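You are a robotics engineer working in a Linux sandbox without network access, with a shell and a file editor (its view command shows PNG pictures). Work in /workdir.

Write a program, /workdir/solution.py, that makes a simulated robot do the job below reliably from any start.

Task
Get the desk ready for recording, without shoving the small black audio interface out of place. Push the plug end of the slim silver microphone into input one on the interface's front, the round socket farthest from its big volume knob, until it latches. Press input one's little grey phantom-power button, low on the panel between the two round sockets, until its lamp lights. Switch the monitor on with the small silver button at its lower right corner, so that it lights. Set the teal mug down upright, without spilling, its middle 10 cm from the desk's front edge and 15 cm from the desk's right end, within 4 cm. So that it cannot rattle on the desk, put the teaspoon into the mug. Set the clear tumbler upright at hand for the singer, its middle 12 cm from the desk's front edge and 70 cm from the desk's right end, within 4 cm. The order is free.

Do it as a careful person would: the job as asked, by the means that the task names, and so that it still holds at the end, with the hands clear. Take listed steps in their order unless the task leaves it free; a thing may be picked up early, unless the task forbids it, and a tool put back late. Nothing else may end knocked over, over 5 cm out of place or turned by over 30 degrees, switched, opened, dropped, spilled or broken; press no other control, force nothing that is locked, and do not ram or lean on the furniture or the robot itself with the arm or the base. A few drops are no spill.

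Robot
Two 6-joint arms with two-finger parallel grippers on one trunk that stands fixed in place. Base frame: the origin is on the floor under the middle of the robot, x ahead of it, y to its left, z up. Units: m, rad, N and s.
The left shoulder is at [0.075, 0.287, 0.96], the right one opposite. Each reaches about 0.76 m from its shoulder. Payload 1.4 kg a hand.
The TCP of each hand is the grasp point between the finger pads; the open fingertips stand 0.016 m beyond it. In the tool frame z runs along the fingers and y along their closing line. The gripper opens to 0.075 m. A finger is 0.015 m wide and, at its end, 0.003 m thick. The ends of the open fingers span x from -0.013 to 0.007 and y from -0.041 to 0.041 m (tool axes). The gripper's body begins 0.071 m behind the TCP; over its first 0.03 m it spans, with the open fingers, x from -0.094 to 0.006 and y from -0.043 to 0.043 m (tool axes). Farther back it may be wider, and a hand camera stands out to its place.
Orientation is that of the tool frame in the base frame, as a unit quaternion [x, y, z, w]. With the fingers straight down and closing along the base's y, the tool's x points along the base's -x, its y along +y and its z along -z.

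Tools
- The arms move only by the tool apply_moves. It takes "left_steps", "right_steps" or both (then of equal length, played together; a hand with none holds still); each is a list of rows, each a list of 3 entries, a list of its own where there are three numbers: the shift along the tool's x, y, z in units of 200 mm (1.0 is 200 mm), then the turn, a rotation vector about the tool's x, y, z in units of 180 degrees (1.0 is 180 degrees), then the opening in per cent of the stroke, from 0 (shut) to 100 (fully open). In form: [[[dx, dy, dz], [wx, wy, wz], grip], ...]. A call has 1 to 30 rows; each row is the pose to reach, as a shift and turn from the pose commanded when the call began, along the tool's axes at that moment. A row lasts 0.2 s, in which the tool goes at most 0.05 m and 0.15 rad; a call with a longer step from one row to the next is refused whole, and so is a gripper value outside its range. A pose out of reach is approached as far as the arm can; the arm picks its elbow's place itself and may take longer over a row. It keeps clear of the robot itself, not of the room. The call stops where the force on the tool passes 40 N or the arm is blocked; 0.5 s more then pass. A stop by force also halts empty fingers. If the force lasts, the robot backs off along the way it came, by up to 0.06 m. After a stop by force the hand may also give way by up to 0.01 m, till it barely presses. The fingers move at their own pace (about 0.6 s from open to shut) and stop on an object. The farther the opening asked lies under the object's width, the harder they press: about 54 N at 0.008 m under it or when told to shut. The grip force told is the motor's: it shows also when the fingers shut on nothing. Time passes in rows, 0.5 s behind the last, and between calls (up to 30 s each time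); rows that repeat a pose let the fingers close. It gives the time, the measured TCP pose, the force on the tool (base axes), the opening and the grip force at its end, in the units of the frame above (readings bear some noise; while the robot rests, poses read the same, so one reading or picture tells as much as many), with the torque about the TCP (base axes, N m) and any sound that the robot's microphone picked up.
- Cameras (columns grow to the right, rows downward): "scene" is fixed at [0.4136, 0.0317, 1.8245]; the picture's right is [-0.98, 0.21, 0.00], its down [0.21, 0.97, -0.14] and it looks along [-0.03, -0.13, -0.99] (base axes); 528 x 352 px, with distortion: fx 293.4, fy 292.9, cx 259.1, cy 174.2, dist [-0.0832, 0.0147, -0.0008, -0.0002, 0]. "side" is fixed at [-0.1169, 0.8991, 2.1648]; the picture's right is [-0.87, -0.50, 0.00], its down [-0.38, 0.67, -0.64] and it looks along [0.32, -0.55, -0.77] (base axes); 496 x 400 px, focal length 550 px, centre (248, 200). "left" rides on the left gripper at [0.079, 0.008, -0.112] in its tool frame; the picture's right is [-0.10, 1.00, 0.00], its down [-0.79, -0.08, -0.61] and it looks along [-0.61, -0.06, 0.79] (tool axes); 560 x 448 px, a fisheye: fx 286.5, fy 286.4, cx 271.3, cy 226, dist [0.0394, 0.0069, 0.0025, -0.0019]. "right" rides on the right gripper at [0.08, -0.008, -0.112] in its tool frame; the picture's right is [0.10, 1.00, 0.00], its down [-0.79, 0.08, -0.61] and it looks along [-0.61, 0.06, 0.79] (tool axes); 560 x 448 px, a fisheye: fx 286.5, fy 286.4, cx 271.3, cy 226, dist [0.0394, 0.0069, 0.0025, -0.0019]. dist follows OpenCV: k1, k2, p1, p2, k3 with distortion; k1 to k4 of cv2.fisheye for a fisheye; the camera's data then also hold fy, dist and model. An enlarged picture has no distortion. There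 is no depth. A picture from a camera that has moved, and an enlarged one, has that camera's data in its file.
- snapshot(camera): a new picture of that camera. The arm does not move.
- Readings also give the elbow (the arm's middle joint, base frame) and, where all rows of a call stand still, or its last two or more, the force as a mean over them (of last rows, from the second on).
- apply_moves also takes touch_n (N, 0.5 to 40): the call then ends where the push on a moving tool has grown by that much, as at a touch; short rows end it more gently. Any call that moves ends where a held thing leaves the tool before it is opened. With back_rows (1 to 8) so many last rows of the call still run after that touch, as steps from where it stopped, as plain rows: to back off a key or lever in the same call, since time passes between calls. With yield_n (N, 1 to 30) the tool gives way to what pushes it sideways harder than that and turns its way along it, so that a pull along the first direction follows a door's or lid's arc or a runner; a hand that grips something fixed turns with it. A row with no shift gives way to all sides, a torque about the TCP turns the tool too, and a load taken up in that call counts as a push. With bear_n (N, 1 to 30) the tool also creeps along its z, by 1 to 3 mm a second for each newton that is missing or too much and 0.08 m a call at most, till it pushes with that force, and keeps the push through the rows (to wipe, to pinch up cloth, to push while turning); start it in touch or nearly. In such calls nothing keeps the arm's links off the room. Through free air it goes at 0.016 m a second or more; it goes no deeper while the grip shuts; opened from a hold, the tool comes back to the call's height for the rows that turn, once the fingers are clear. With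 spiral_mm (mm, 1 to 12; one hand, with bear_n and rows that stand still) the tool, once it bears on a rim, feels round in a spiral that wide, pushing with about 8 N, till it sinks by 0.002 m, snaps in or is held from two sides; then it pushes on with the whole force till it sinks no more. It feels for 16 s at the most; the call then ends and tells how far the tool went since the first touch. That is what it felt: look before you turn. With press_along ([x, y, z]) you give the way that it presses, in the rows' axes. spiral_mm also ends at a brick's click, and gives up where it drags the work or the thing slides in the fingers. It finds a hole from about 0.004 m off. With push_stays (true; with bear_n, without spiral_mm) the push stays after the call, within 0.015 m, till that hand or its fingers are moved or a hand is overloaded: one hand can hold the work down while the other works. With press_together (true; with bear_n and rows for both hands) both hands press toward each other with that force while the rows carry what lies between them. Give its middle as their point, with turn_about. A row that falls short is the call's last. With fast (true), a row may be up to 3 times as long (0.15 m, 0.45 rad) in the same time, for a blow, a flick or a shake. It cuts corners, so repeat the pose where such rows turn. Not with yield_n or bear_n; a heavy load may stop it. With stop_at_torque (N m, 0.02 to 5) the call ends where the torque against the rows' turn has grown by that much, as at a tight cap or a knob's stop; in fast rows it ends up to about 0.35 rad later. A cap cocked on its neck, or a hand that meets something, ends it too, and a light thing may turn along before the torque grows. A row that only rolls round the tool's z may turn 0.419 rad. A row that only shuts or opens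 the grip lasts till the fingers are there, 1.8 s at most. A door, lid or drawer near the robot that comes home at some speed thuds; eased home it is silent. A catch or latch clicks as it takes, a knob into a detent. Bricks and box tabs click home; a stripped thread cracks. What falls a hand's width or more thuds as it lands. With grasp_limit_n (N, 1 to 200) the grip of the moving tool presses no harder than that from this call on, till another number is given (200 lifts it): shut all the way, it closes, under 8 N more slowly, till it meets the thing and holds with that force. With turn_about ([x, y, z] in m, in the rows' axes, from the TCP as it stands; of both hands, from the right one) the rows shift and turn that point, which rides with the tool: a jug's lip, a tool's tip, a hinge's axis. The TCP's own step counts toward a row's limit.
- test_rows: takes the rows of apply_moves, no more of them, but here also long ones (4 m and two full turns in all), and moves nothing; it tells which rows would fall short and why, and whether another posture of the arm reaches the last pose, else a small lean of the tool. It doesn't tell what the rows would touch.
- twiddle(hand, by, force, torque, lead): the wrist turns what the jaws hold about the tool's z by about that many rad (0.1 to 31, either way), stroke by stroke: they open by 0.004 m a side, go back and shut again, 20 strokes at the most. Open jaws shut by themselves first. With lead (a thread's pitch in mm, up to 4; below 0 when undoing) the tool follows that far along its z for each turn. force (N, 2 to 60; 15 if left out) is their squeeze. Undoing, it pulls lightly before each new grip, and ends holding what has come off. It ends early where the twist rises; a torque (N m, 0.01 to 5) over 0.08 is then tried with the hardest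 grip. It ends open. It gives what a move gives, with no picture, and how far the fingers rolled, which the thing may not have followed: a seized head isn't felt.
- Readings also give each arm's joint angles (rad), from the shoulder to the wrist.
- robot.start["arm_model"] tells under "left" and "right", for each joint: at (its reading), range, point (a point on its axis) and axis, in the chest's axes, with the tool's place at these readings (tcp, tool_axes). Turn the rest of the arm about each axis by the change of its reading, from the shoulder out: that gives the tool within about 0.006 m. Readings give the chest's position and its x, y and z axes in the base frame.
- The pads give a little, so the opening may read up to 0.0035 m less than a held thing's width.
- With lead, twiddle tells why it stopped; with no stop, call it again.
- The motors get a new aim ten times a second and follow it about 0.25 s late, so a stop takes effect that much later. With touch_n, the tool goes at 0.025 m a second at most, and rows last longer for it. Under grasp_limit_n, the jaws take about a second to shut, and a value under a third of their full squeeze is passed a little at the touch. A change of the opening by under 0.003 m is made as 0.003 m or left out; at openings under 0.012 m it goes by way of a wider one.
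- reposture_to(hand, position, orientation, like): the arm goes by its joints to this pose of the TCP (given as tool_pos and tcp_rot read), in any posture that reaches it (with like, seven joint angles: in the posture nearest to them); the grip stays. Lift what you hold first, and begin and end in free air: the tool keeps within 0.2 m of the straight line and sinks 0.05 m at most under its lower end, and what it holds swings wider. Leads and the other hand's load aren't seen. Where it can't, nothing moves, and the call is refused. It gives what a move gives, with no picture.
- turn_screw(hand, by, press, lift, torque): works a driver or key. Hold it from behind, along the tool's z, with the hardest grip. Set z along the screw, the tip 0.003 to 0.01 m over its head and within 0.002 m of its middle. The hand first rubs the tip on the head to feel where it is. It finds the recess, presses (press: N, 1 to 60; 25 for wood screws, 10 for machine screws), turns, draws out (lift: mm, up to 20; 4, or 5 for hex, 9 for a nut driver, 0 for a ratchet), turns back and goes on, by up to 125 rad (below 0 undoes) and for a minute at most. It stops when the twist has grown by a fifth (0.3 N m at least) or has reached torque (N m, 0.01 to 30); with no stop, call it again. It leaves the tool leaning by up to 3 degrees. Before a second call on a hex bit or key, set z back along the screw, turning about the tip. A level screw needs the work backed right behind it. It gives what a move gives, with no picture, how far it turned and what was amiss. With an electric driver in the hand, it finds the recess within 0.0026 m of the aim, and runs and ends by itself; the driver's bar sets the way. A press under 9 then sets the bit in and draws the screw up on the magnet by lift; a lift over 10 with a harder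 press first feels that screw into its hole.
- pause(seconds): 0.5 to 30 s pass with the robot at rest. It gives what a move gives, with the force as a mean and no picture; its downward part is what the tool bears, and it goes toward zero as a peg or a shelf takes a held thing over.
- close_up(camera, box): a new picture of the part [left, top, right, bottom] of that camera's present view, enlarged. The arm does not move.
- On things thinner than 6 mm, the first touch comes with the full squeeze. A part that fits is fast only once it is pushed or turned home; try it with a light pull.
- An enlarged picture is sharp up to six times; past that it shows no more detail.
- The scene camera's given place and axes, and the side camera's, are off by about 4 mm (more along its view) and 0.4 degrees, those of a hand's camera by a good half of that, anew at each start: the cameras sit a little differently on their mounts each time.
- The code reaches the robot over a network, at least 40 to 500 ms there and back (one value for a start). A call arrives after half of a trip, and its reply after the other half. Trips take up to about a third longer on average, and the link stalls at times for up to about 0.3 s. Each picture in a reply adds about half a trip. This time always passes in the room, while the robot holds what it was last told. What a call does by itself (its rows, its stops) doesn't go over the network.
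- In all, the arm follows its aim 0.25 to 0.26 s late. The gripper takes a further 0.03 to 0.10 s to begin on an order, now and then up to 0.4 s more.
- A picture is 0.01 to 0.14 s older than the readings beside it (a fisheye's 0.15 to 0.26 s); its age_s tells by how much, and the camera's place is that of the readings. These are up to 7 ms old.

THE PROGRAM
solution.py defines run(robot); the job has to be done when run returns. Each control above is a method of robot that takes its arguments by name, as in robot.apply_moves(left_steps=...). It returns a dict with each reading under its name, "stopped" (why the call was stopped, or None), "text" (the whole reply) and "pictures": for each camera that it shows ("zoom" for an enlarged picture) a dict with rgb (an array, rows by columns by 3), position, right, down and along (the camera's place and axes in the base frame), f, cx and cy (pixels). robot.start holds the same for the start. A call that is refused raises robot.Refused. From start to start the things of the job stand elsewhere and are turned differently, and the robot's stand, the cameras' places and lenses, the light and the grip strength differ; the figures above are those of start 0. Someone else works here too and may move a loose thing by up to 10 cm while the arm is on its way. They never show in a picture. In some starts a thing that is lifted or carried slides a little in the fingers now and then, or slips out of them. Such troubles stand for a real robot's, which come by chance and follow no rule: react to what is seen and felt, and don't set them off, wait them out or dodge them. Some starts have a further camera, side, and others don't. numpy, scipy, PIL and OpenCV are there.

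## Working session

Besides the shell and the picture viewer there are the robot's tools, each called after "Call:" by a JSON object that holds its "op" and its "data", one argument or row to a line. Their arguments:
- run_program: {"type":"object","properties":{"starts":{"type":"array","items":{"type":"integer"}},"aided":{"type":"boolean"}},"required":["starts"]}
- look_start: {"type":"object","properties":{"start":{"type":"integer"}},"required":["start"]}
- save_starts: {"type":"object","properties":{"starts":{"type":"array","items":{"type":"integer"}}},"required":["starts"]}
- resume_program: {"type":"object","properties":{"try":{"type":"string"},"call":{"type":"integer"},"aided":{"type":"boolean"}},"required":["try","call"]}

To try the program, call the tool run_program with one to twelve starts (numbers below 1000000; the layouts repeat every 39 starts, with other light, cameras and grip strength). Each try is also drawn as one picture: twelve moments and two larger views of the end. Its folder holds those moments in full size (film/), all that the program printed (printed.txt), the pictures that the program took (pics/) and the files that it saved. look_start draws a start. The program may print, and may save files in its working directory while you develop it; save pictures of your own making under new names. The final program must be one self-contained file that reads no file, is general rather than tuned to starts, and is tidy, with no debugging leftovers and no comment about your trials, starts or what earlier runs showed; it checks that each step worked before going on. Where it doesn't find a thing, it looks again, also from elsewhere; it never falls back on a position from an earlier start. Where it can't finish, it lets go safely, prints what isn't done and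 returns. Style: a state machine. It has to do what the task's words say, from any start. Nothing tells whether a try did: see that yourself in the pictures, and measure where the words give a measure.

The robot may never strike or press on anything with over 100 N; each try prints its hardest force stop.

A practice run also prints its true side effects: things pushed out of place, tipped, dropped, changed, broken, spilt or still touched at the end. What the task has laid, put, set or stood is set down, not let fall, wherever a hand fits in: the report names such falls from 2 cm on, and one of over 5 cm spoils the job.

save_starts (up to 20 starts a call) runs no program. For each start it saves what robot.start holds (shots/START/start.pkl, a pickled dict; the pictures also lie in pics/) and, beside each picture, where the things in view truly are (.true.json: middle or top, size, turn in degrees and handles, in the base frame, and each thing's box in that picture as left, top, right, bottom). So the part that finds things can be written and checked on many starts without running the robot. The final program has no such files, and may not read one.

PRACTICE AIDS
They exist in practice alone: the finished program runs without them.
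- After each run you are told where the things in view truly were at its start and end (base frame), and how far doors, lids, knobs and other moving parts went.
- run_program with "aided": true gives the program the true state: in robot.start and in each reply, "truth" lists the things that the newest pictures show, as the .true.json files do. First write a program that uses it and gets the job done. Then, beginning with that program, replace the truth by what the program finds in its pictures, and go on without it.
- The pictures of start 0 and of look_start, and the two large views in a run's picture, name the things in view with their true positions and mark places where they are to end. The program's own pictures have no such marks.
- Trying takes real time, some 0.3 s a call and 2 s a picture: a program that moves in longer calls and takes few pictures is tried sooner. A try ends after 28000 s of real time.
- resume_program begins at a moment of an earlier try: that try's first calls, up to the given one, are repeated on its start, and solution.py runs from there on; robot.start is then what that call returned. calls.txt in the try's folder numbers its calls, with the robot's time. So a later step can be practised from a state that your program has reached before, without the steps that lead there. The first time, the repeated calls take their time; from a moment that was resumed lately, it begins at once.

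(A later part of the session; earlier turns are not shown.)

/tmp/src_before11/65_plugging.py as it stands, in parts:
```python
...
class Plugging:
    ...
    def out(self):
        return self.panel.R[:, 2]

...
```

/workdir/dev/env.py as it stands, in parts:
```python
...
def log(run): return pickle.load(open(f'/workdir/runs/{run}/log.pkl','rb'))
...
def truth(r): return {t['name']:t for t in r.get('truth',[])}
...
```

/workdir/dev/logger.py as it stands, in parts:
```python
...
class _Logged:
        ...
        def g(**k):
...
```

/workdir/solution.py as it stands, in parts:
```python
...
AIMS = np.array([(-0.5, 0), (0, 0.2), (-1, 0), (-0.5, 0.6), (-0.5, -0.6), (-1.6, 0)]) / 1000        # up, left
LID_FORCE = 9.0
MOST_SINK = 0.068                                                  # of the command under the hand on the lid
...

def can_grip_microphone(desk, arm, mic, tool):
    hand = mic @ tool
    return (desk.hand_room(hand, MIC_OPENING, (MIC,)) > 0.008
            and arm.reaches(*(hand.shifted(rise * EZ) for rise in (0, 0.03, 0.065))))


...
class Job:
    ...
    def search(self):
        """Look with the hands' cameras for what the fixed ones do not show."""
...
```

```bash
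cd /workdir; diff /tmp/src_before11/65_plugging.py src/65_plugging.py; for s in 77 175 139; do echo == $s; cat runs/050_start$s/printed.txt | tail -4; grep -E "bear|hold|touch|push|slid|etback|stopped" runs/050_start$s/notes.txt | cut -c1-170 | head -30; done; cat dev/h5.py
```

```text
== 77
The desk is ready for recording.
#31 t52 touch [1.7 5. 3.5] [-5.1 10.8 -3.9]
#102 t175 touch [6.3 0.2 7. ]
#102 t175 bear 3 73.1
#103 t177 bear 11.6 73.9
#104 t180 hold [-0.6 10. -3.1] None
#117 t207   ! click  ['glide', 'aim_joints', 'lean', 'push']
#215 t372 push 4
#279 t492   ! click  ['glide', 'aim_joints', 'lean', 'push']
== 175
set_tumbler: the tumbler is not in sight
The desk is ready for recording.
#33 t56 touch [ 0.4 -0.9 1.6] [ 8.2 2.5 -1.6]
#103 t172 touch [ 4.3 0.6 11. ]
#103 t172 bear 3 59
#104 t173 bear 8.7 59.4
#105 t176 hold [-6.7 9.  0.5] None
#117 t201   ! click  ['glide', 'aim_joints', 'lean', 'push']
#204 t340 push 4
#205 t340 slid 0.258
#206 t343   ! snap  ['glide', 'aim_joints', 'lean', 'push']
#206 t343 push 5
== 139
The desk is ready for recording.
#32 t57 touch [-0.6 0. 10.9] [ -1. -15.5 -7.2]
#102 t173 touch [ 5.5 1. 12.5]
#102 t173 bear 3 68.6
#103 t175 bear 9.44 68.9
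#104 t178 hold [-3.3 8.  1.9] None
#134 t229   ! click  ['glide', 'aim_joints', 'lean', 'push']
#164 t283 push 4
#165 t283 slid 0.34
#166 t285   ! snap  ['glide', 'aim_joints', 'lean', 'push']
#166 t285 push 5
#229 t401   ! click  ['glide', 'aim_joints', 'lean', 'push']
exec(open('dev/h4.py').read().rsplit('if __name__',1)[0])
for s in (0,1,2,6,9,10,11,18,20,28,30,34):
    rig,desk=setup(s); panel=desk.panel(); Ls=lefts(rig,desk); arm=rig.right
    class Stop(Exception): pass
    def trav(goal,*a,**k):
        global pose; pose=goal.shifted(-0.045*EZ); raise Stop
    arm.travel=trav
    with suppress(Stop): steady_interface(rig,desk)
    q=arm.chain.nearest(pose)[0]; l=arm.chain.give(q,(-EZ-0.13*panel.R[:,0]),pose(TIP)); sink=(pose.p-arm.chain.forward(q+l).p)[2]; F=min(LID_FORCE,MOST_SINK/sink)
    dz=(pose.p-arm.chain.forward(q+l*10).p)[2]
    g=min((gap(L,o,pose.shifted(-0.005*EZ),0)+(t,) for L,o,t in Ls))
    print(s,round(np.degrees(bearing(pose.R[:,2]))),'F %.1f lim %.1f'%(F,0.6/(dz-3.4*l[4])),g,box_gap(panel,pose.shifted(-0.005*EZ)),round(q[2],2),end=' | ')
```

```bash
cd /workdir; cat src/80_job.py src/90_run.py
```

```text
# ---------------------------------------------------------------- the job

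MOST_TRIES = 8                                    # at any one part of the job
MOST_SETBACKS = 30


class Job:
    """The state machine. Each state is a method that gives the next state; a Setback leads to recover."""

    def __init__(self, robot):
        self.rig, self.desk = Rig(robot), Desk()
        self.tries = Counter()
        self.missing = []
        self.phantom_on = self.monitor_on = False

    def run(self):
        state, setbacks = self.prepare, 0
        while state is not None:
            note("==", state.__name__)
            try:
                state = state()
            except Setback as setback:
                if isinstance(setback, NoWay) and self.rig.leeway < MOST_LEEWAY:
                    self.rig.leeway += LEEWAY_STEP
                    continue
                print(f"{state.__name__}: {setback}")
                note("SETBACK", setback)
                setbacks += 1
                state = self.recover if setbacks < MOST_SETBACKS else self.finish

    def parts(self):
        """The parts of the job that are not done: the state that does each, and what is wanting."""
        desk = self.desk
        return [(state, wanting) for state, done, wanting in (
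            (self.put_spoon_in_mug, desk.spoon_in_mug(), "the teaspoon is not in the mug"),
            (self.set_mug, desk.at_goal(MUG), "the mug is not in its place"),
            (self.switch_phantom_on, self.phantom_on, "phantom power is not switched on"),
            (self.plug_in, desk.plugged(), "the microphone is not plugged in"),
            (self.set_tumbler, desk.at_goal(TUMBLER), "the tumbler is not in its place"),
            (self.switch_monitor_on, self.monitor_on, "the monitor is not switched on")) if not done]

    def clear_away(self):
        """Take both hands off the desk. Where one is in the other's way, it gets a second turn."""
        for arm in (self.rig.left, self.rig.right):
            with suppress(Setback):
                if arm.pressing:
                    arm.relax()
                    arm.glide(arm.aim.shifted(0.04 * EZ), speed=0.06)
                arm.park()
        for arm in self.rig.arms.values():
            arm.park()

    def make_room(self, possible, why):
        found = plan_making_room(self.rig, self.desk, possible)
        if found is None:
            raise NoWay(why)
        self.clear_away()
        move_vessel(self.rig, self.desk, *found)

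    def microphone_ready(self):
        return slot_is_up(self.desk) and ready_to_plug(self.desk, self.rig.left, self.desk.place(MIC))

    # The states that look and decide.

    def prepare(self):
        for arm in self.rig.arms.values():
            arm.settle_at(arm.pose)
        for arm in self.rig.arms.values():
            arm.park()
            calibrate(self.rig, arm)
        return self.look

    def look(self):
        """With the hands out of the way, find the interface and everything that is still loose."""
        desk = self.desk
        self.clear_away()
        realign(self.rig, desk)
        things = [INTERFACE, MUG, TUMBLER] + [SPOON] * (not desk.spoon_in_mug()) + [MIC] * (not desk.plugged())
        self.missing = survey(desk, things, fixed_views(self.rig))
        if desk.spoon_in_mug() and (MUG in self.missing or flat_distance(desk.place(SPOON).p, desk.place(MUG).p) > 0.04):
            self.missing.append(SPOON)
        return self.search if self.missing else self.choose

    def look_past_hand(self):
        """Find the microphone anew while the right hand stays on the interface's lid."""
        self.rig.left.park()
        realign(self.rig, self.desk)
        return self.look if survey(self.desk, [MIC, TUMBLER], fixed_views(self.rig)) else self.choose

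    def search(self):
        """Look with the hands' cameras for what the fixed ones do not show."""
        rig, desk = self.rig, self.desk
        if SPOON in self.missing and MUG in desk.places and look_into_mug(rig, desk):
            self.missing.remove(SPOON)
        if self.missing and self.tries[self.search] < MOST_TRIES:
            self.tries[self.search] += 1
            self.clear_away()
            self.missing = survey(desk, self.missing, hand_views(rig))
        self.clear_away()
        if desk.corner is None:
            raise Setback("the desk's edges are not in sight")
        return self.choose

    def choose(self):
        for state, _ in self.parts():
            if self.tries[state] < MOST_TRIES:
                if self.rig.right.pressing and state not in (self.switch_phantom_on, self.plug_in):
                    return self.look
                self.tries[state] += 1
                return state
        return self.finish

    def recover(self):
        for arm in self.rig.arms.values():
            if arm.holds:
                let_go(arm)
        self.tries[self.recover] += self.rig.right.pressing
        steadied = self.rig.right.pressing and not self.desk.plugged() and self.tries[self.recover] % 4
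        return self.look_past_hand if steadied else self.look

    # The states that do the parts of the job.

    def put_spoon_in_mug(self):
        rig, desk = self.rig, self.desk
        plan = plan_dipping(rig, desk)
        if plan:
            dip_spoon(rig, desk, plan)
            return self.check_spoon
        plan = not dipping_grip(desk, rig.right, desk.place(SPOON)) and plan_turning(rig, desk)
        if plan:
            turn_spoon(rig, desk, plan)
        else:
            self.make_room(lambda then: plan_dipping(rig, then) or plan_turning(rig, then),
                           "the hands cannot get at the teaspoon")
        return self.look

    def check_spoon(self):
        if not look_into_mug(self.rig, self.desk):
            raise Setback("the teaspoon is not seen in the mug")
        return self.look

    def set_vessel(self, vessel):
        rig, desk = self.rig, self.desk
        plan = plan_move(rig, desk, vessel, desk.goal(vessel))
        if plan:
            move_vessel(rig, desk, vessel, plan)
        else:
            self.make_room(lambda then: plan_move(rig, then, vessel, desk.goal(vessel)),
                           f"there is no way to take {vessel.name} to its place")

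    def set_mug(self):
        self.set_vessel(MUG)
        return self.check_spoon if self.desk.spoon_in_mug() else self.look

    def set_tumbler(self):
        self.set_vessel(TUMBLER)
        return self.look

    def fetch_microphone(self):
        """Bring the microphone to where the left hand can take it straight to the socket."""
        rig, desk = self.rig, self.desk
        plan = plan_shifting(rig, desk)
        if plan is None:
            self.make_room(lambda then: plan_shifting(rig, then) or (
                slot_is_up(desk) and ready_to_plug(then, rig.left, then.place(MIC))),
                           "the hands cannot get at the microphone")
            return self.look
        if plan[0] is rig.right:
            self.clear_away()
        shift_microphone(rig, desk, plan)
        return self.look_past_hand if rig.right.pressing else self.look

    def switch_phantom_on(self):
        """The button is pressed first, while the microphone is not yet in the hand's way."""
        rig, desk = self.rig, self.desk
        if self.tries[self.switch_phantom_on] < 4 and not desk.plugged() and not self.microphone_ready():
            return self.fetch_microphone
        plan = plan_phantom(desk, rig.left)
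        if plan is None:
            self.make_room(lambda then: plan_phantom(then, rig.left), "the hand cannot get at the phantom-power button")
            return self.look
        if not rig.right.pressing:
            steady_interface(rig, desk)
        rig.heard = ""
        try:
            press_phantom(rig, desk, plan)
        finally:
            self.phantom_on = "click" in rig.heard
        return self.choose

    def plug_in(self):
        if not self.microphone_ready():
            return self.fetch_microphone
        if not self.rig.right.pressing:
            steady_interface(self.rig, self.desk)
        plug_microphone(self.rig, self.desk)
        return self.look

    def switch_monitor_on(self):
        self.monitor_on = switch_monitor_on(self.rig, self.desk)
        return self.look

    def finish(self):
        for arm in self.rig.arms.values():
            with suppress(Setback):
                if arm.holds:
                    let_go(arm)
        with suppress(Setback):
            self.clear_away()
        wanting = [text for _, text in self.parts()]
        print("Not done: " + "; ".join(wanting) + "." if wanting else "The desk is ready for recording.")
        return None


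def run(robot):
    Job(robot).run()
```

```bash
cd /workdir; ls -d /tmp/src_before*; python3 - <<'E'
import re
for r in ('046_start65','050_start77'):
    s=open(f'/workdir/runs/{r}/solution.py').read()
    a=s.index('LID_FORCE ='); b=s.index('def can_grip_microphone')
    print(r); print('\n'.join(l for l in s[a:b].split('\n') if re.search('LID_FORCE|way|spot =|turns|MOST_SINK',l)))
E
grep -E "plug |aim|push|snap|SETBACK|==" runs/050_start77/notes.txt | cut -c1-150 | sed -n 5,60p
```

```text
/tmp/src_before10
/tmp/src_before11
/tmp/src_before7
/tmp/src_before8
/tmp/src_before9
046_start65
LID_FORCE = 13.0
def bear_on_lid(arm, panel, force=LID_FORCE):
    """Press down, and a little to the left, away from the lead that props up the interface's other end."""
    way = -EZ - 0.13 * panel.R[:, 0]
    give = arm.pose.gap(arm.chain.forward(arm.joints + arm.chain.give(arm.joints, way, arm.pose(TIP))))[1]
    arm.lean(min(force, MOST_WRIST_GIVE / give) * way, arm.pose(TIP))
    spot = panel([0.05, 0.0215, -0.058])
    turns = (tool_turn(*np.radians([yaw, 60 - yaw / 5, 38])) for yaw in range(80, 35, -5))
    poses = (Pose(spot - R @ TIP, R) for R in turns)
    for force in (3, LID_FORCE):
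050_start77
LID_FORCE = 13.0
MOST_SINK = 0.068                                                  # of the command under the hand on the lid
def bear_on_lid(arm, panel, force=LID_FORCE):
    """Press down, and a little to the left, away from the lead that props up the interface's other end.
    way, joints = -EZ - 0.13 * panel.R[:, 0], arm.joints
    sink = (arm.chain.forward(joints).p - arm.chain.forward(joints + arm.chain.give(joints, way, arm.pose(TIP))).p)[2]
            note("bear", share * min(force, MOST_SINK / sink), bearing(arm.pose.R[:, 2]) / DEGREE)
            arm.lean(share * min(force, MOST_SINK / sink) * way, arm.pose(TIP))
    spot = panel([0.05, 0.0215, -0.05])
    turns = (tool_turn(*np.radians([yaw, 70 - 0.3 * yaw, 38])) for yaw in range(80, 35, -5))
    poses = (Pose(spot - R @ TIP, R) for R in turns)
    for force in (3, LID_FORCE):
#50 t85 == check_spoon
#54 t90 == look
#61 t98 == choose
#61 t98 == set_mug
#79 t139 == check_spoon
#83 t143 == look
#90 t151 == choose
#90 t151 == switch_phantom_on
#117 t207   ! click  ['glide', 'aim_joints', 'lean', 'push']
#122 t215 == choose
#122 t215 == plug_in
#135 t241 plug [-35.1 10.5 30.8] [10. 2. -1.] 0.922 None
#137 t244 plug [-0.7 0.6 19.1] [ 1. 0. -0.] 0.903 None
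#142 t253 plug [2.7 0.1 4.1] [-0. 0. -0.] 0.903 None
#144 t257   aim [-0.5 0. ] [-0.1 0.8 -2.3]
#146 t259 plug [-0.2 1.5 -2.5] [-0. 0. -0.] 0.893 None
#149 t265   aim [0. 0.2] [-0.4 -1.9 -1.1]
#151 t269   aim [-1. 0.] [-0.181 -1.048 -1.372]
#153 t270 plug [-1.4 -0.7 -2.2] [ 1. 0. -0.] 0.868 None
#156 t277   aim [-0.5 0.6] [-1.3 -2.8 -0.4]
#158 t280   aim [-0.5 -0.6] [ 0.068 -1.475 -0.667]
#160 t282 plug [-1.1 -0.7 -2.4] [ 0. 1. -0.] 0.887 None
#163 t288   aim [-1.6 0. ] [-0.7 -2. -0.7]
#165 t290 plug [-2.2 -1.9 -2.3] [ 1. 0. -0.] 0.881 None
#168 t296   aim [-0.5 0. ] [ 1.5 -0.1 -0.9]
#170 t300   aim [0. 0.2] [-1.314 -0.769 -0.914]
#172 t302 plug [-2.4 0.3 -2.3] [-0. 0. -0.] 0.887 None
#175 t308   aim [-1. 0.] [-0.5 -1.6 -0.7]
#177 t310 plug [-1.5 -0.8 -2.4] [ 0. 1. -0.] 0.887 None
#180 t316   aim [-0.5 0.6] [ 0.522 -0.553 -1.014]
#182 t318 plug [ 0.5 2.5 -2.4] [-6. -0. 2.] 0.881 None
#185 t324   aim [-0.5 -0.6] [ 0.5 -0.3 -1.6]
#187 t326 plug [-1.1 1.3 -2.4] [0. 1. 0.] 0.849 None
#190 t332   aim [-1.6 0. ] [-0.538 -1.306 -0.996]
#192 t334 plug [-1.6 -0.7 -2.9] [1. 0. 0.] 0.887 None
#195 t340   aim [-0.5 0. ] [ 2.1 0.7 -1.6]
#197 t344   aim [0. 0.2] [-0.8 0.3 -1.6]
#199 t346 plug [-2.  0.7 -2.4] [ 0. 0. -0.] 0.862 None
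#202 t352   aim [-1. 0.] [-0.5 -1.5 -1.1]
#204 t354 plug [-1.6 -1. -2.7] [1. 1. 0.] 0.874 None
#207 t360   aim [-0.5 0.6] [-0.133 0.074 -1.145]
#209 t362 plug [-1.5 0.5 -2.4] [ 0. 1. -0.] 0.867 None
#212 t368   aim [-0.5 -0.6] [ 0.831 -0.816 -0.926]
#214 t370 plug [-0.6 0.3 -4.9] [-0. 0. -0.] 0.862 None
#215 t372 push 4
#216 t372 plug [ -0.5  0.1 -12.3] [-1. -0. 0.] 0.881 None
#217 t376   ! snap  ['glide', 'aim_joints', 'lean', 'relax']
#220 t379 == look
#233 t405 == choose
#233 t405 == set_tumbler
#251 t442 == look
#258 t450 == choose
#258 t450 == switch_monitor_on
#279 t492   ! click  ['glide', 'aim_joints', 'lean', 'push']
#285 t501 == look
#292 t511 == choose
```

```bash
cd /workdir; echo 'def run(robot):
    robot.pause(seconds=0.5)' > solution.py; tail -2 runs/053_start26/calls.txt | cut -c1-150; tail -2 runs/054_start6/calls.txt | cut -c1-150; sed -n 70,72p runs/054_start6/calls.txt | cut -c1-150
```

```text
366 709.1 s close_up
367 710.7 s apply_moves
838 1511.5 s close_up
839 1513.0 s apply_moves
70 121.2 s apply_moves
71 123.5 s apply_moves
72 123.7 s close_up
```

Call:
{"op": "resume_program", "data": {
  "try": "054_start6",
  "call": 72,
  "aided": true
}}

```text
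start 6: the program ran to its end; ended at 125 s after 1 calls; force stops 0; side effects: interface was pushed out of place; interface is still touched; picture: runs/055_start6/film.png
truly, at the start (base frame, m): audio interface middle [0.605, -0.057, 0.761], turned -84.0 degrees; mug middle [0.487, -0.361, 0.775], turned -130.0 degrees; desk front top [0.435, 0.25, 0.728], turned -90.0 degrees; teaspoon middle [0.358, -0.213, 0.735], turned 5.0 degrees; tumbler middle [0.481, 0.279, 0.774], turned -109.0 degrees; condenser microphone middle [0.382, 0.2, 0.738], turned -90.0 degrees; input one gain knob middle [0.53, 0.003, 0.78], turned to 0.0 degrees (shut 0.0, open 270.0); monitor mix knob middle [0.537, -0.058, 0.78], turned to 135.0 degrees (shut 0.0, open 270.0); input two gain knob middle [0.534, -0.04, 0.781], turned to 0.0 degrees (shut 0.0, open 270.0); main volume knob middle [0.542, -0.129, 0.776], turned to 45.0 degrees (shut 0.0, open 270.0); headphone volume knob middle [0.547, -0.158, 0.783], turned to 0.0 degrees (shut 0.0, open 270.0); headphone plug middle [0.552, -0.158, 0.755], turned -84.0 degrees
truly, at the end (base frame, m): audio interface middle [0.6, -0.055, 0.751], turned -86.0 degrees; input one phantom power button middle [0.529, 0.006, 0.741], slid to -0.0 (shut 0.0, open 0.002); monitor power button middle [0.771, 0.135, 0.868], slid to -0.0 (shut 0.0, open 0.002); mug middle [0.487, -0.361, 0.775], turned -130.0 degrees; desk front top [0.435, 0.25, 0.728], turned -90.0 degrees; teaspoon middle [0.358, -0.213, 0.735], turned 5.0 degrees; tumbler middle [0.481, 0.279, 0.774], turned -109.0 degrees; input one gain knob middle [0.524, 0.006, 0.759], turned to 0.0 degrees (shut 0.0, open 270.0); input one release tab middle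 [0.523, 0.027, 0.766], turned to -0.0 degrees (shut 0.0, open 30.0); input two release tab middle [0.527, -0.015, 0.767], turned to -0.0 degrees (shut 0.0, open 30.0); input two gain knob middle [0.527, -0.037, 0.76], turned to 0.0 degrees (shut 0.0, open 270.0); input two phantom power button middle [0.532, -0.037, 0.742], slid to -0.0 (shut 0.0, open 0.002); monitor mix knob middle [0.529, -0.055, 0.759], turned to 135.0 degrees (shut 0.0, open 270.0); main volume knob middle [0.533, -0.126, 0.754], turned to 45.0 degrees (shut 0.0, open 270.0); headphone volume knob middle [0.536, -0.155, 0.762], turned to 0.0 degrees (shut 0.0, open 270.0); headphone plug middle [0.548, -0.164, 0.742], turned -86.0 degrees
truly, parts that move: input one gain knob turns from 0 (shut) to 270 (open) degrees: 0 at the start, 0 to 0 on the way, 0 at the end; monitor mix knob turns from 0 (shut) to 270 (open) degrees: 135 at the start, 135 to 135 on the way, 135 at the end; input two gain knob turns from 0 (shut) to 270 (open) degrees: 0 at the start, 0 to 0 on the way, 0 at the end; main volume knob turns from 0 (shut) to 270 (open) degrees: 45 at the start, 45 to 45 on the way, 45 at the end; headphone volume knob turns from 0 (shut) to 270 (open) degrees: 0 at the start, 0 to 0 on the way, 0 at the end; right speaker power switch turns from -11 (shut) to 11 (open) degrees: -11 at the start, -11 to -11 on the way, -11 at the end; keypad zero key slides from 0 (shut) to 2 (open) mm: -0 at the start, -0 to -0 on the way, -0 at the end; input one phantom power button slides from 0 (shut) to 2 (open) mm: -0 at the start, -0 to -0 on the way, -0 at the end
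```

Call:
{"op": "resume_program", "data": {
  "try": "053_start26",
  "call": 90,
  "aided": true
}}

```text
start 26: the program ran to its end; ended at 167 s after 1 calls; force stops 0; side effects: interface is still touched; picture: runs/056_start26/film.png
truly, at the start (base frame, m): audio interface middle [0.605, -0.107, 0.761], turned -84.0 degrees; mug middle [0.446, -0.376, 0.775], turned 169.0 degrees; desk front top [0.435, 0.2, 0.728], turned -90.0 degrees; teaspoon middle [0.361, -0.22, 0.735], turned -113.0 degrees; tumbler middle [0.55, 0.353, 0.774], turned 177.0 degrees; condenser microphone middle [0.382, 0.15, 0.738], turned -90.0 degrees; monitor mix knob middle [0.537, -0.109, 0.78], turned to 135.0 degrees (shut 0.0, open 270.0); input two gain knob middle [0.534, -0.09, 0.781], turned to 0.0 degrees (shut 0.0, open 270.0); input one gain knob middle [0.53, -0.047, 0.78], turned to 0.0 degrees (shut 0.0, open 270.0); main volume knob middle [0.542, -0.179, 0.776], turned to 45.0 degrees (shut 0.0, open 270.0); headphone volume knob middle [0.547, -0.208, 0.783], turned to 0.0 degrees (shut 0.0, open 270.0); headphone plug middle [0.552, -0.208, 0.755], turned -84.0 degrees; memory card middle [0.596, 0.132, 0.729], turned -78.0 degrees
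truly, at the end (base frame, m): audio interface middle [0.527, -0.069, 0.751], turned -97.0 degrees; mug middle [0.446, -0.376, 0.775], turned 169.0 degrees; desk front top [0.435, 0.2, 0.728], turned -90.0 degrees; teaspoon middle [0.361, -0.22, 0.735], turned -113.0 degrees; tumbler middle [0.55, 0.353, 0.774], turned 177.0 degrees; input two release tab middle [0.463, -0.016, 0.767], turned to -0.0 degrees (shut 0.0, open 30.0); input one release tab middle [0.468, 0.027, 0.766], turned to -0.0 degrees (shut 0.0, open 30.0); main volume knob middle [0.448, -0.126, 0.754], turned to 45.0 degrees (shut 0.0, open 270.0); headphone plug middle [0.455, -0.166, 0.743], turned -98.0 degrees; memory card middle [0.596, 0.132, 0.729], turned -78.0 degrees; headphone cord middle [0.755, -0.161, 0.732]; usb stick middle [0.679, 0.128, 0.732], turned -105.0 degrees; enter key middle [0.634, 0.19, 0.736], slid to -0.0 (shut 0.0, open 0.002); keypad equals key middle [0.653, 0.191, 0.738], slid to -0.0 (shut 0.0, open 0.002); keypad plus key middle [0.672, 0.191, 0.739], slid to -0.0 (shut 0.0, open 0.002); keypad minus key middle [0.69, 0.192, 0.741], slid to -0.0 (shut 0.0, open 0.002)
truly, parts that move: monitor mix knob turns from 0 (shut) to 270 (open) degrees: 135 at the start, 135 to 135 on the way, 135 at the end; input two gain knob turns from 0 (shut) to 270 (open) degrees: 0 at the start, 0 to 0 on the way, 0 at the end; input one gain knob turns from 0 (shut) to 270 (open) degrees: 0 at the start, 0 to 6.9 on the way, 6.9 at the end; main volume knob turns from 0 (shut) to 270 (open) degrees: 45 at the start, 45 to 45 on the way, 45 at the end; headphone volume knob turns from 0 (shut) to 270 (open) degrees: 0 at the start, 0 to 0 on the way, 0 at the end; right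 speaker power switch turns from -11 (shut) to 11 (open) degrees: -11 at the start, -11 to -11 on the way, -11 at the end; enter key slides from 0 (shut) to 2 (open) mm: -0 at the start, -0 to -0 on the way, -0 at the end; keypad equals key slides from 0 (shut) to 2 (open) mm: -0 at the start, -0 to -0 on the way, -0 at the end
```

Call:
{"op": "resume_program", "data": {
  "try": "053_start26",
  "call": 80
}}

```text
start 26: the program ran to its end; ended at 143 s after 1 calls; force stops 0; side effects: interface was pushed out of place; phones plug was pushed out of place; interface is still touched; phantom is still touched; picture: runs/057_start26/film.png
truly, at the start (base frame, m): audio interface middle [0.605, -0.107, 0.761], turned -84.0 degrees; mug middle [0.446, -0.376, 0.775], turned 169.0 degrees; desk front top [0.435, 0.2, 0.728], turned -90.0 degrees; teaspoon middle [0.361, -0.22, 0.735], turned -113.0 degrees; tumbler middle [0.55, 0.353, 0.774], turned 177.0 degrees; condenser microphone middle [0.382, 0.15, 0.738], turned -90.0 degrees; monitor mix knob middle [0.537, -0.109, 0.78], turned to 135.0 degrees (shut 0.0, open 270.0); input two gain knob middle [0.534, -0.09, 0.781], turned to 0.0 degrees (shut 0.0, open 270.0); input one gain knob middle [0.53, -0.047, 0.78], turned to 0.0 degrees (shut 0.0, open 270.0); main volume knob middle [0.542, -0.179, 0.776], turned to 45.0 degrees (shut 0.0, open 270.0); headphone volume knob middle [0.547, -0.208, 0.783], turned to 0.0 degrees (shut 0.0, open 270.0); headphone plug middle [0.552, -0.208, 0.755], turned -84.0 degrees; memory card middle [0.596, 0.132, 0.729], turned -78.0 degrees
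truly, at the end (base frame, m): audio interface middle [0.582, -0.098, 0.751], turned -86.0 degrees; input one phantom power button middle [0.511, -0.035, 0.741], slid to -0.0 (shut 0.0, open 0.002); monitor power button middle [0.771, 0.085, 0.868], slid to -0.0 (shut 0.0, open 0.002); mug middle [0.446, -0.376, 0.775], turned 169.0 degrees; desk front top [0.435, 0.2, 0.728], turned -90.0 degrees; teaspoon middle [0.361, -0.22, 0.735], turned -113.0 degrees; tumbler middle [0.55, 0.353, 0.774], turned 177.0 degrees; input one gain knob middle [0.507, -0.035, 0.759], turned to 0.0 degrees (shut 0.0, open 270.0); input one release tab middle [0.506, -0.014, 0.766], turned to -0.0 degrees (shut 0.0, open 30.0); input two release tab middle [0.509, -0.057, 0.767], turned to -0.0 degrees (shut 0.0, open 30.0); input two gain knob middle [0.509, -0.078, 0.759], turned to 0.0 degrees (shut 0.0, open 270.0); input two phantom power button middle [0.514, -0.078, 0.742], slid to -0.0 (shut 0.0, open 0.002); monitor mix knob middle [0.511, -0.097, 0.759], turned to 135.0 degrees (shut 0.0, open 270.0); main volume knob middle [0.515, -0.168, 0.754], turned to 45.0 degrees (shut 0.0, open 270.0); headphone plug middle [0.529, -0.206, 0.741], turned -88.0 degrees; memory card middle [0.596, 0.132, 0.729], turned -78.0 degrees
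truly, parts that move: monitor mix knob turns from 0 (shut) to 270 (open) degrees: 135 at the start, 135 to 135 on the way, 135 at the end; input two gain knob turns from 0 (shut) to 270 (open) degrees: 0 at the start, 0 to 0 on the way, 0 at the end; input one gain knob turns from 0 (shut) to 270 (open) degrees: 0 at the start, 0 to 0 on the way, 0 at the end; main volume knob turns from 0 (shut) to 270 (open) degrees: 45 at the start, 45 to 45 on the way, 45 at the end; headphone volume knob turns from 0 (shut) to 270 (open) degrees: 0 at the start, 0 to 0 on the way, 0 at the end; right speaker power switch turns from -11 (shut) to 11 (open) degrees: -11 at the start, -11 to -11 on the way, -11 at the end; enter key slides from 0 (shut) to 2 (open) mm: -0 at the start, -0 to -0 on the way, -0 at the end; keypad equals key slides from 0 (shut) to 2 (open) mm: -0 at the start, -0 to -0 on the way, -0 at the end
```

Call:
{"op": "resume_program", "data": {
  "try": "054_start6",
  "call": 63
}}

```text
start 6: the program ran to its end; ended at 111 s after 1 calls; force stops 0; side effects: interface is still touched; picture: runs/058_start6/film.png
truly, at the start (base frame, m): audio interface middle [0.605, -0.057, 0.761], turned -84.0 degrees; mug middle [0.487, -0.361, 0.775], turned -130.0 degrees; desk front top [0.435, 0.25, 0.728], turned -90.0 degrees; teaspoon middle [0.358, -0.213, 0.735], turned 5.0 degrees; tumbler middle [0.481, 0.279, 0.774], turned -109.0 degrees; condenser microphone middle [0.382, 0.2, 0.738], turned -90.0 degrees; input one gain knob middle [0.53, 0.003, 0.78], turned to 0.0 degrees (shut 0.0, open 270.0); monitor mix knob middle [0.537, -0.058, 0.78], turned to 135.0 degrees (shut 0.0, open 270.0); input two gain knob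 middle [0.534, -0.04, 0.781], turned to 0.0 degrees (shut 0.0, open 270.0); main volume knob middle [0.542, -0.129, 0.776], turned to 45.0 degrees (shut 0.0, open 270.0); headphone volume knob middle [0.547, -0.158, 0.783], turned to 0.0 degrees (shut 0.0, open 270.0); headphone plug middle [0.552, -0.158, 0.755], turned -84.0 degrees
truly, at the end (base frame, m): audio interface middle [0.6, -0.054, 0.763], turned -85.0 degrees; input one phantom power button middle [0.528, 0.005, 0.745], slid to -0.0 (shut 0.0, open 0.002); mug middle [0.487, -0.361, 0.775], turned -130.0 degrees; desk front top [0.435, 0.25, 0.728], turned -90.0 degrees; teaspoon middle [0.358, -0.213, 0.735], turned 5.0 degrees; tumbler middle [0.481, 0.279, 0.774], turned -109.0 degrees; input one gain knob middle [0.523, 0.007, 0.763], turned to 0.0 degrees (shut 0.0, open 270.0); input one release tab middle [0.522, 0.029, 0.768], turned to -0.0 degrees (shut 0.0, open 30.0); input two release tab middle [0.526, -0.014, 0.774], turned to -0.0 degrees (shut 0.0, open 30.0); input two gain knob middle [0.527, -0.036, 0.768], turned to 0.0 degrees (shut 0.0, open 270.0); input two phantom power button middle [0.532, -0.037, 0.751], slid to -0.0 (shut 0.0, open 0.002); monitor mix knob middle [0.529, -0.055, 0.77], turned to 135.0 degrees (shut 0.0, open 270.0); main volume knob middle [0.534, -0.125, 0.773], turned to 45.0 degrees (shut 0.0, open 270.0); headphone volume knob middle [0.538, -0.153, 0.784], turned to 0.0 degrees (shut 0.0, open 270.0); headphone plug middle [0.548, -0.155, 0.757], turned -85.0 degrees; memory card middle [0.596, 0.182, 0.729], turned -78.0 degrees
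truly, parts that move: input one gain knob turns from 0 (shut) to 270 (open) degrees: 0 at the start, 0 to 0 on the way, 0 at the end; monitor mix knob turns from 0 (shut) to 270 (open) degrees: 135 at the start, 135 to 135 on the way, 135 at the end; input two gain knob turns from 0 (shut) to 270 (open) degrees: 0 at the start, 0 to 0 on the way, 0 at the end; main volume knob turns from 0 (shut) to 270 (open) degrees: 45 at the start, 45 to 45 on the way, 45 at the end; headphone volume knob turns from 0 (shut) to 270 (open) degrees: 0 at the start, 0 to 0 on the way, 0 at the end; right speaker power switch turns from -11 (shut) to 11 (open) degrees: -11 at the start, -11 to -11 on the way, -11 at the end; keypad zero key slides from 0 (shut) to 2 (open) mm: -0 at the start, -0 to -0 on the way, -0 at the end; input one phantom power button slides from 0 (shut) to 2 (open) mm: -0 at the start, -0 to -0 on the way, -0 at the end
```

```bash
cd /workdir; cat > /tmp/t46.py <<'E'
exec(open('/workdir/dev/env.py').read())
run=sys.argv[1]; L=log(run)
for i in range(int(sys.argv[2]),int(sys.argv[3])):
    n,k,r=L[i]; T=truth(r); g=T.get('audio interface'); p=T.get('headphone plug')
    print(i,n,r.get('time'),r.get('heard',''),r.get('stopped'),g and (g['centre'],g['yaw'],g['tilt']),p and p['centre'],r.get('left_wrist_force'),r.get('right_wrist_force'))
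E
python3 /tmp/t46.py 054_start6 60 70; python3 /tmp/t46.py 053_start26 75 88
```

```text
60 apply_moves 104.3  None ([0.6, -0.054, 0.763], -85.0, 90) [0.548, -0.156, 0.757] [-2.7, 0.6, 4.2] [-0.4, 1.0, 8.2]
61 apply_moves 105.6  None ([0.6, -0.054, 0.763], -85.0, 90) [0.548, -0.156, 0.757] [1.3, -0.1, -2.8] [0.8, 0.2, 8.8]
62 apply_moves 107.9  None ([0.6, -0.054, 0.763], -85.0, 90) [0.548, -0.156, 0.757] [-1.0, -0.4, 0.5] [1.3, 2.2, 8.3]
63 apply_moves 109.2  None ([0.6, -0.054, 0.763], -85.0, 90) [0.548, -0.155, 0.757] [0.3, 0.6, -1.4] [0.2, 1.0, 9.3]
64 apply_moves 111.5  None ([0.6, -0.054, 0.763], -85.0, 90) [0.548, -0.155, 0.757] [-2.7, 1.9, 2.9] [0.6, 0.4, 8.5]
65 close_up None  None ([0.6, -0.054, 0.763], -85.0, 90) [0.548, -0.155, 0.757] None None
66 apply_moves 114.9 click, click, click, click None ([0.6, -0.055, 0.751], -86.0, 90) [0.548, -0.164, 0.742] [-3.5, 0.5, 1.9] [-0.9, 0.1, 8.5]
67 apply_moves 116.4  None ([0.6, -0.055, 0.751], -86.0, 90) [0.548, -0.164, 0.742] [2.6, -0.4, -4.0] [-0.7, -0.1, 7.7]
68 apply_moves 117.7  None ([0.6, -0.055, 0.751], -86.0, 90) [0.548, -0.164, 0.742] [-0.6, 0.2, -2.6] [-1.7, 0.6, 8.2]
69 apply_moves 120.1  None ([0.6, -0.055, 0.751], -86.0, 90) [0.548, -0.164, 0.742] [-2.4, 0.5, 3.0] [-0.2, 1.0, 8.6]
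75 apply_moves 132.6  None ([0.601, -0.105, 0.76], -85.0, 90) [0.55, -0.211, 0.752] [3.9, -1.8, -6.3] [0.4, 0.9, 8.4]
76 apply_moves 135.0  None ([0.601, -0.105, 0.76], -85.0, 90) [0.55, -0.211, 0.752] [-2.1, 1.4, 3.0] [0.0, 0.6, 8.2]
77 apply_moves 137.3  None ([0.601, -0.105, 0.76], -85.0, 90) [0.55, -0.211, 0.752] [-2.8, 1.1, 2.4] [0.6, 1.0, 9.6]
78 apply_moves 138.8 click, click, click, click None ([0.603, -0.102, 0.751], -87.0, 90) [0.549, -0.21, 0.741] [-4.9, 2.5, 2.7] [-0.6, 1.2, 8.2]
79 apply_moves 141.1  None ([0.582, -0.098, 0.751], -86.0, 90) [0.529, -0.206, 0.741] [7.6, -2.8, -5.3] [-0.2, 1.1, 8.4]
80 close_up None  None ([0.582, -0.098, 0.751], -86.0, 90) [0.529, -0.206, 0.741] None None
81 apply_moves 143.2  None ([0.56, -0.096, 0.751], -86.0, 90) [0.507, -0.204, 0.741] [7.1, -3.7, -8.1] [0.3, 1.3, 8.2]
82 apply_moves 145.6  None ([0.56, -0.096, 0.751], -86.0, 90) [0.508, -0.205, 0.741] [-3.4, 3.5, 3.9] [-0.5, -0.1, 8.6]
83 apply_moves 146.9  None ([0.561, -0.097, 0.751], -86.0, 90) [0.508, -0.205, 0.741] [-1.2, 2.1, 2.3] [-0.1, 0.4, 8.1]
84 apply_moves 149.3  None ([0.564, -0.1, 0.751], -86.0, 90) [0.512, -0.208, 0.741] [-6.7, 6.2, 6.4] [-0.9, 0.3, 8.1]
85 apply_moves 151.5  None ([0.537, -0.073, 0.757], -95.0, 85) [0.467, -0.172, 0.752] [6.5, -7.8, -8.9] [-1.1, 0.2, 8.3]
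86 apply_moves 153.7  None ([0.527, -0.069, 0.751], -97.0, 90) [0.455, -0.166, 0.742] [3.5, -3.2, -4.5] [-2.0, 0.2, 8.6]
87 apply_moves 160.0  None ([0.527, -0.069, 0.751], -97.0, 90) [0.455, -0.166, 0.742] [2.5, -6.8, -3.8] [-0.5, 0.2, 8.3]
```

```bash
cd /workdir; cat > /tmp/t47.py <<'E'
exec(open('/workdir/dev/env.py').read())
import os
L=log('054_start4'); print(truth(L[40][2])['headphone plug']); print(truth(L[40][2])['audio interface']); print(truth(L[0][2])['headphone plug'])
for run in sys.argv[1:]:
    L=log(run); last=None; out=[]; t=0; p0=None
    for i,(n,k,r) in enumerate(L[:300]):
        t=r.get('time',t); T=truth(r); g=T.get('audio interface'); p=T.get('headphone plug')
        if g and p:
            if p0 is None: p0=np.array(p['centre']); g0=np.array(g['centre'])
            v=(tuple(((np.array(g['centre'])-g0)*1e3).round().astype(int).tolist()),g['yaw'],tuple(((np.array(p['centre'])-p0)*1e3).round().astype(int).tolist()),p['tilt'])
            if v!=last: out.append(f"{t:.0f}s {v}".replace(' ','').replace('.0','')); last=v
            if v[0][2]<-8: break
    print(run,' '.join(out))
E
python3 /tmp/t47.py 054_start4 053_start3 053_start5 054_start0 054_start6 054_start27
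```

```text
{'name': 'headphone plug', 'centre': [0.498, -0.156, 0.757], 'size': [0.01, 0.03, 0.046], 'yaw': -85.0, 'tilt': 87, 'foot_top_z': [0.74, 0.773]}
{'name': 'audio interface', 'centre': [0.55, -0.054, 0.763], 'size': [0.213, 0.043, 0.129], 'yaw': -85.0, 'tilt': 90, 'foot_top_z': [0.728, 0.798]}
{'name': 'headphone plug', 'centre': [0.502, -0.158, 0.755], 'size': [0.01, 0.03, 0.046], 'yaw': -84.0, 'tilt': 78, 'foot_top_z': [0.736, 0.774]}
054_start4 0s((0,0,0),-84,(0,0,0),78) 61s((0,0,0),-84,(0,0,0),79) 63s((-1,1,1),-84,(-1,1,0),81) 66s((-5,3,2),-85,(-4,3,2),87) 74s((-5,3,2),-85,(-4,2,2),87) 103s((-5,3,2),-84,(-4,2,2),87) 105s((-5,3,2),-85,(-4,2,2),87) 126s((-4,3,2),-85,(-3,2,2),87) 128s((-5,3,2),-85,(-4,2,2),87) 152s((-4,3,2),-85,(-4,2,2),87) 155s((-5,3,2),-85,(-4,2,2),87) 162s((-5,2,2),-85,(-4,2,2),87) 176s((-4,2,2),-85,(-4,2,2),87) 193s((-5,2,2),-85,(-4,2,2),87) 197s((-4,2,2),-85,(-4,2,2),87) 208s((-4,2,2),-85,(-3,2,2),87) 210s((-4,2,2),-85,(-4,2,2),87) 231s((-4,2,2),-85,(-3,1,2),87) 233s((-4,2,2),-85,(-4,1,2),87) 237s((-4,2,2),-85,(-4,2,2),87) 241s((-4,2,2),-85,(-4,1,2),87) 249s((-4,2,2),-85,(-3,1,2),87) 251s((-4,2,2),-85,(-4,1,2),87) 261s((-4,1,2),-85,(-4,1,2),87) 264s((-4,1,2),-85,(-3,1,2),87) 270s((-4,1,2),-85,(-4,1,2),87) 275s((-4,-1,-10),-85,(-3,-10,-13),90)
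053_start3 33s((0,0,0),-84,(0,0,0),78) 43s((0,0,0),-84,(1,0,0),78) 44s((0,0,0),-84,(0,0,0),78) 45s((0,0,0),-84,(1,0,-1),78) 46s((-2,2,1),-84,(-2,1,1),83) 49s((-5,3,2),-85,(-4,2,2),87) 66s((-5,3,2),-84,(-4,2,2),87) 71s((-5,3,2),-85,(-4,2,2),87) 103s((-4,3,2),-85,(-3,2,2),87) 105s((-5,3,2),-85,(-4,2,2),87) 112s((-5,2,2),-85,(-4,2,2),87) 135s((-4,2,2),-85,(-4,2,2),87) 141s((-5,2,2),-85,(-4,2,2),87) 154s((-4,2,2),-85,(-4,2,2),87) 164s((-5,2,2),-85,(-4,2,2),87) 171s((-4,2,2),-85,(-4,2,2),87) 188s((-5,2,2),-85,(-4,2,2),87) 190s((-4,2,2),-85,(-4,2,2),87) 203s((-4,2,2),-85,(-4,1,2),87) 209s((-4,2,2),-85,(-3,1,2),86) 212s((-4,2,2),-85,(-4,1,2),86) 217s((-4,2,2),-85,(-4,1,2),87) 220s((-4,1,2),-85,(-4,1,2),87) 223s((-4,1,2),-85,(-3,1,2),87) 224s((-3,1,2),-85,(-3,1,2),86) 226s((-3,1,2),-85,(-4,1,2),86) 232s((-3,1,2),-85,(-4,1,2),87) 236s((-3,1,2),-85,(-3,1,2),87) 245s((-3,1,2),-85,(-4,1,2),86) 250s((-3,0,2),-85,(-3,1,2),86) 254s((-3,0,2),-85,(-4,1,2),86) 256s((-3,0,2),-86,(-4,1,2),86) 258s((-3,0,2),-85,(-4,1,2),87) 259s((-3,0,2),-85,(-3,1,2),87) 272s((-3,0,2),-85,(-4,1,2),87) 273s((-3,0,2),-86,(-4,1,2),87) 290s((-3,0,2),-86,(-3,1,2),87) 292s((-3,0,2),-85,(-3,1,2),87) 300s((-3,0,2),-86,(-4,1,2),87) 315s((-3,0,2),-85,(-3,1,2),87) 316s((-3,0,2),-86,(-3,1,2),87) 318s((-3,0,2),-86,(-4,1,2),87) 331s((-3,0,2),-86,(-3,0,2),87) 333s((-3,0,2),-85,(-3,0,2),87) 335s((-3,0,2),-86,(-3,0,2),87) 336s((-3,0,2),-86,(-4,0,2),87) 349s((-3,0,2),-86,(-3,0,2),87) 355s((-3,0,2),-86,(-4,0,2),87) 371s((-2,-1,1),-85,(-2,-2,1),87) 372s((-3,-3,-10),-86,(-2,-10,-13),89)
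053_start5 0s((0,0,0),-79,(0,0,0),79) 45s((0,0,0),-79,(1,0,0),79) 47s((-5,2,2),-79,(-4,2,2),87) 72s((-5,2,2),-79,(-2,2,2),86) 77s((-5,2,2),-79,(-3,2,2),86) 79s((-5,2,2),-79,(-3,2,2),87) 93s((-5,1,2),-79,(-2,2,2),87) 96s((-5,1,2),-79,(-3,2,2),87) 109s((-5,1,2),-79,(-2,2,2),87) 111s((-5,1,2),-80,(-3,2,2),87) 119s((-5,1,2),-80,(-3,1,2),87) 129s((-5,1,2),-79,(-2,1,2),87) 132s((-5,1,2),-80,(-3,1,2),87) 138s((-5,1,2),-80,(-3,0,2),87) 140s((-5,1,2),-80,(-3,0,2),88) 147s((-5,1,2),-80,(-2,0,2),88) 152s((-5,1,2),-80,(-2,0,2),87) 154s((-5,1,2),-80,(-3,0,2),87) 169s((-3,-2,-10),-80,(1,-10,-13),90)
054_start0 0s((0,0,0),-84,(0,0,0),78) 51s((0,0,0),-84,(0,0,0),79) 52s((0,0,0),-84,(0,0,0),78) 53s((0,0,0),-84,(1,0,0),78) 55s((-3,2,1),-84,(-2,1,1),83) 57s((-5,3,2),-85,(-4,3,2),87) 63s((-5,3,2),-85,(-4,2,2),87) 85s((-6,2,-10),-86,(-4,-6,-14),90)
054_start6 0s((0,0,0),-84,(0,0,0),78) 47s((0,0,0),-84,(0,0,0),79) 48s((0,0,0),-84,(0,0,0),78) 50s((-4,3,2),-84,(-3,2,2),86) 53s((-5,4,2),-85,(-4,3,2),87) 59s((-5,3,2),-85,(-4,3,2),87) 96s((-5,3,2),-85,(-4,2,2),87) 109s((-5,3,2),-85,(-4,3,2),87) 115s((-5,2,-10),-86,(-4,-6,-13),90)
054_start27 0s((0,0,0),-84,(0,0,0),78) 47s((0,0,0),-84,(0,0,-1),78) 49s((-1,1,1),-84,(-1,1,0),81) 51s((-5,3,2),-85,(-4,3,2),87) 79s((-5,3,2),-84,(-3,2,2),87) 80s((-5,3,1),-85,(-4,2,1),87) 82s((-5,3,2),-85,(-4,2,2),87) 101s((-5,3,2),-85,(-3,2,2),87) 103s((-5,3,2),-85,(-4,2,2),87) 112s((-4,3,2),-85,(-3,2,2),87) 114s((-5,3,2),-85,(-4,2,2),87) 131s((-4,3,2),-85,(-3,2,2),87) 132s((-4,3,2),-85,(-4,2,2),87) 133s((-5,3,2),-85,(-4,2,2),87) 139s((-9,3,-9),-88,(-12,15,-14),88)
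```

```bash
cd /workdir; for d in runs/050_*; do echo "$d: $(grep -v '^#' $d/printed.txt | sort | uniq -c | sort -rn | cut -c1-130 | head -4 | tr '\n' ';')"; grep -E " bear " $d/notes.txt | tail -1; done; ls runs | grep -E "^05[12]"; cat dev/h1.py | head -40; cat dev/h4.py
```

```text
runs/050_start128:       1 put_spoon_in_mug: the teaspoon is not in the hand;      1 put_spoon_in_mug: the teaspoon is not in sight;      1 The desk is ready for recording.;
#173 t270 bear 8.36 59.3
runs/050_start135:       1 The desk is ready for recording.;
#142 t221 bear 9.4 68.8
runs/050_start139:       1 The desk is ready for recording.;
#103 t175 bear 9.44 68.9
runs/050_start175:       1 set_tumbler: the tumbler is not in sight;      1 The desk is ready for recording.;
#104 t173 bear 8.7 59.4
runs/050_start72:       1 Not done: the monitor is not switched on.;
#171 t294 bear 10.5 78.3
runs/050_start73:       8 switch_phantom_on: the interface's panel is not in sight;      1 put_spoon_in_mug: the teaspoon is not in sight;      1 Not done: phantom power is not switched on.;
#285 t530 bear 11.3 73.7
runs/050_start74:       1 set_tumbler: the tumbler is not in sight;      1 The desk is ready for recording.;
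#139 t249 bear 13 78.2
runs/050_start75:       1 The desk is ready for recording.;
#177 t327 bear 12.1 78.3
runs/050_start76:       8 set_tumbler: the tumbler is not in sight;      1 check_spoon: the teaspoon is not seen in the mug;      1 Not done: the tumbler is not in its place.;
#156 t238 bear 11 78.1
runs/050_start77:       1 The desk is ready for recording.;
#103 t177 bear 11.6 73.9
runs/050_start78:       1 put_spoon_in_mug: the right arm stopped early: stopped in row 17 (right hand): the held thing left the tool; the commanded;      1 The desk is ready for recording.;
#133 t205 bear 12.3 78.3
runs/050_start87:       1 The desk is ready for recording.;
#171 t268 bear 13 77.9
051_start100
051_start128
051_start135
051_start136
051_start139
051_start175
051_start50
051_start57
051_start58
051_start61
051_start89
051_start96
052_start55
052_start62
052_start69
052_start72
exec(open('dev/p1.py').read().split("if __name__")[0])
from scipy.spatial import cKDTree, ConvexHull
def hull_pts(P,step=0.006):
    H=ConvexHull(P); out=[]
    for s in H.simplices:
        a,b,c=P[s]; n=int(max(np.linalg.norm(b-a),np.linalg.norm(c-a),np.linalg.norm(c-b))/step)+1
        out+=[a+(b-a)*i/n+(c-a)*j/n for i in range(n+1) for j in range(n+1-i)]
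    out=np.array(out); _,i=np.unique(np.round(out/0.004),axis=0,return_index=True); return out[i]
def boxp(x,y,z): return np.array(list(product(x,y,z)))/1000
def cyl(x,r,z): return np.array([[x+r*np.cos(a),r*np.sin(a),h] for a in np.linspace(0,6.28,13) for h in z])/1000
PIECES={'rail':hull_pts(boxp((-94,6),(-43,43),(-101,-71))),'motor':hull_pts(cyl(-44,31,(-101,-160))),'wrist':hull_pts(cyl(-48,52,(-175,-230))),
 'cam':hull_pts(np.vstack([boxp((78,104),(-20,20),(-133,-115)),boxp((0,10),(-8,8),(-135,-125))]))}
_F={}
def shape(op):
    op=round(op,3)
    if op not in _F:
        f=hull_pts(np.vstack([BLADE,BLADE*[1,0,1]])+[0,op/2,0]); _F[op]={**PIECES,'fing':np.vstack([f,f*[1,-1,1]])}
        d=_F[op]; names=np.concatenate([[k]*len(v) for k,v in d.items()]); P=np.vstack(list(d.values())); _F[op]=(P,names,cKDTree(P))
    return _F[op]
def gap(A,opa,B,opb):
    Pa,na,Ta=shape(opa); Pb,nb,_=shape(opb); d,i=Ta.query((A.inverse()@B)(Pb),distance_upper_bound=0.15); j=d.argmin()
    return (round(d[j]*1e3),na[i[j]]+'-'+nb[j]) if np.isfinite(d[j]) else (150,'')
def replay(run):
    L=log(run); aim={s:tool_of(L[0][2],s) for s in('left','right')}
    for i,(n,k,r) in enumerate(L):
        if n=='reposture_to' and 'refused' not in r: aim[k['hand']]=Pose(k['position'],Rotation.from_quat(k['orientation']).as_matrix())
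        if n=='apply_moves' and 'refused' not in r:
            s='left' if 'left_steps' in k else 'right'; rows=k[s+'_steps']; m=re.search(r"out of reach.*?row (\d+)", r["text"]); row=rows[int(m[1])-1 if m else -1]
            aim[s]=aim[s]@Pose(np.array(row[0])*0.2,turn(np.array(row[1])*np.pi))
            yield i,s,dict(aim),r,bool(m)
            if r['stopped']: aim={s:tool_of(r,s) for s in aim}
if __name__=='__main__':
  for run,rg in (('035_start1',(150,156)),('035_start1',(208,222)),('035_start9',(254,268))):
    for i,s,aim,r,m in replay(run):
        if rg[0]<=i<=rg[1]:
            l,rr=tool_of(r,'left'),tool_of(r,'right'); o=r['left_gripper_width']
            print(i,s[0],'X' if m else ' ','rr',gap(l,o,rr,0),'Lc-Rr',gap(aim['left'],o,rr,0),'Lr-Rc',gap(l,o,aim['right'],0),'cc',gap(aim['left'],o,aim['right'],0),np.round(aim['right'].gap(rr),2))
exec(open('dev/h3.py').read().split("if __name__")[0])
def box_gap(panel,pose):
    P,names,_=shape(0.0); keep=names!='fing'; Q=panel.inverse()(pose(P[keep]))*1e3
    lo,hi=np.array([-22,-30,-135]),np.array([200,21.5+8,22])
    return round(np.linalg.norm(np.maximum(np.maximum(lo-Q,Q-hi),0),axis=1).min())
if __name__=='__main__':
  for s in map(int,sys.argv[1:]):
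    rig,desk=setup(s); panel=desk.panel(); Ls=lefts(rig,desk); arm=rig.right; res=[]
    for a,n,yaw,pitch,roll in product((50,),(-58,-40),(50,60,70,80),(45,50,55,60,65),(38,55,70)):
        spot=panel([a/1e3,0.0215,n/1e3]); R=tool_turn(*np.radians([yaw,pitch,roll])); pose=Pose(spot-R@TIP,R)
        if not arm.reaches(pose.shifted([0.012,0.012,0.045]),pose): continue
        q=arm.chain.nearest(pose)[0]; l=arm.chain.give(q,10*(-EZ-0.13*panel.R[:,0]),spot); dz=(pose.p-arm.chain.forward(q+l).p)[2]
        g=min((gap(L,o,pose.shifted(-0.005*EZ),0)+(t,) for L,o,t in Ls))
        res.append((round(float(0.6/(dz-0.34*l[4])),1),round(dz*1e3),g,box_gap(panel,pose.shifted(-0.005*EZ)),(a,n,yaw,pitch,roll),np.round(q,2)))
    print('layout',s,panel.p,len(res))
    for r in sorted(res,key=lambda r:-r[0]):
        if r[2][0]>20 and r[3]>5 and r[0]>11.5: print('  ',*r)
```

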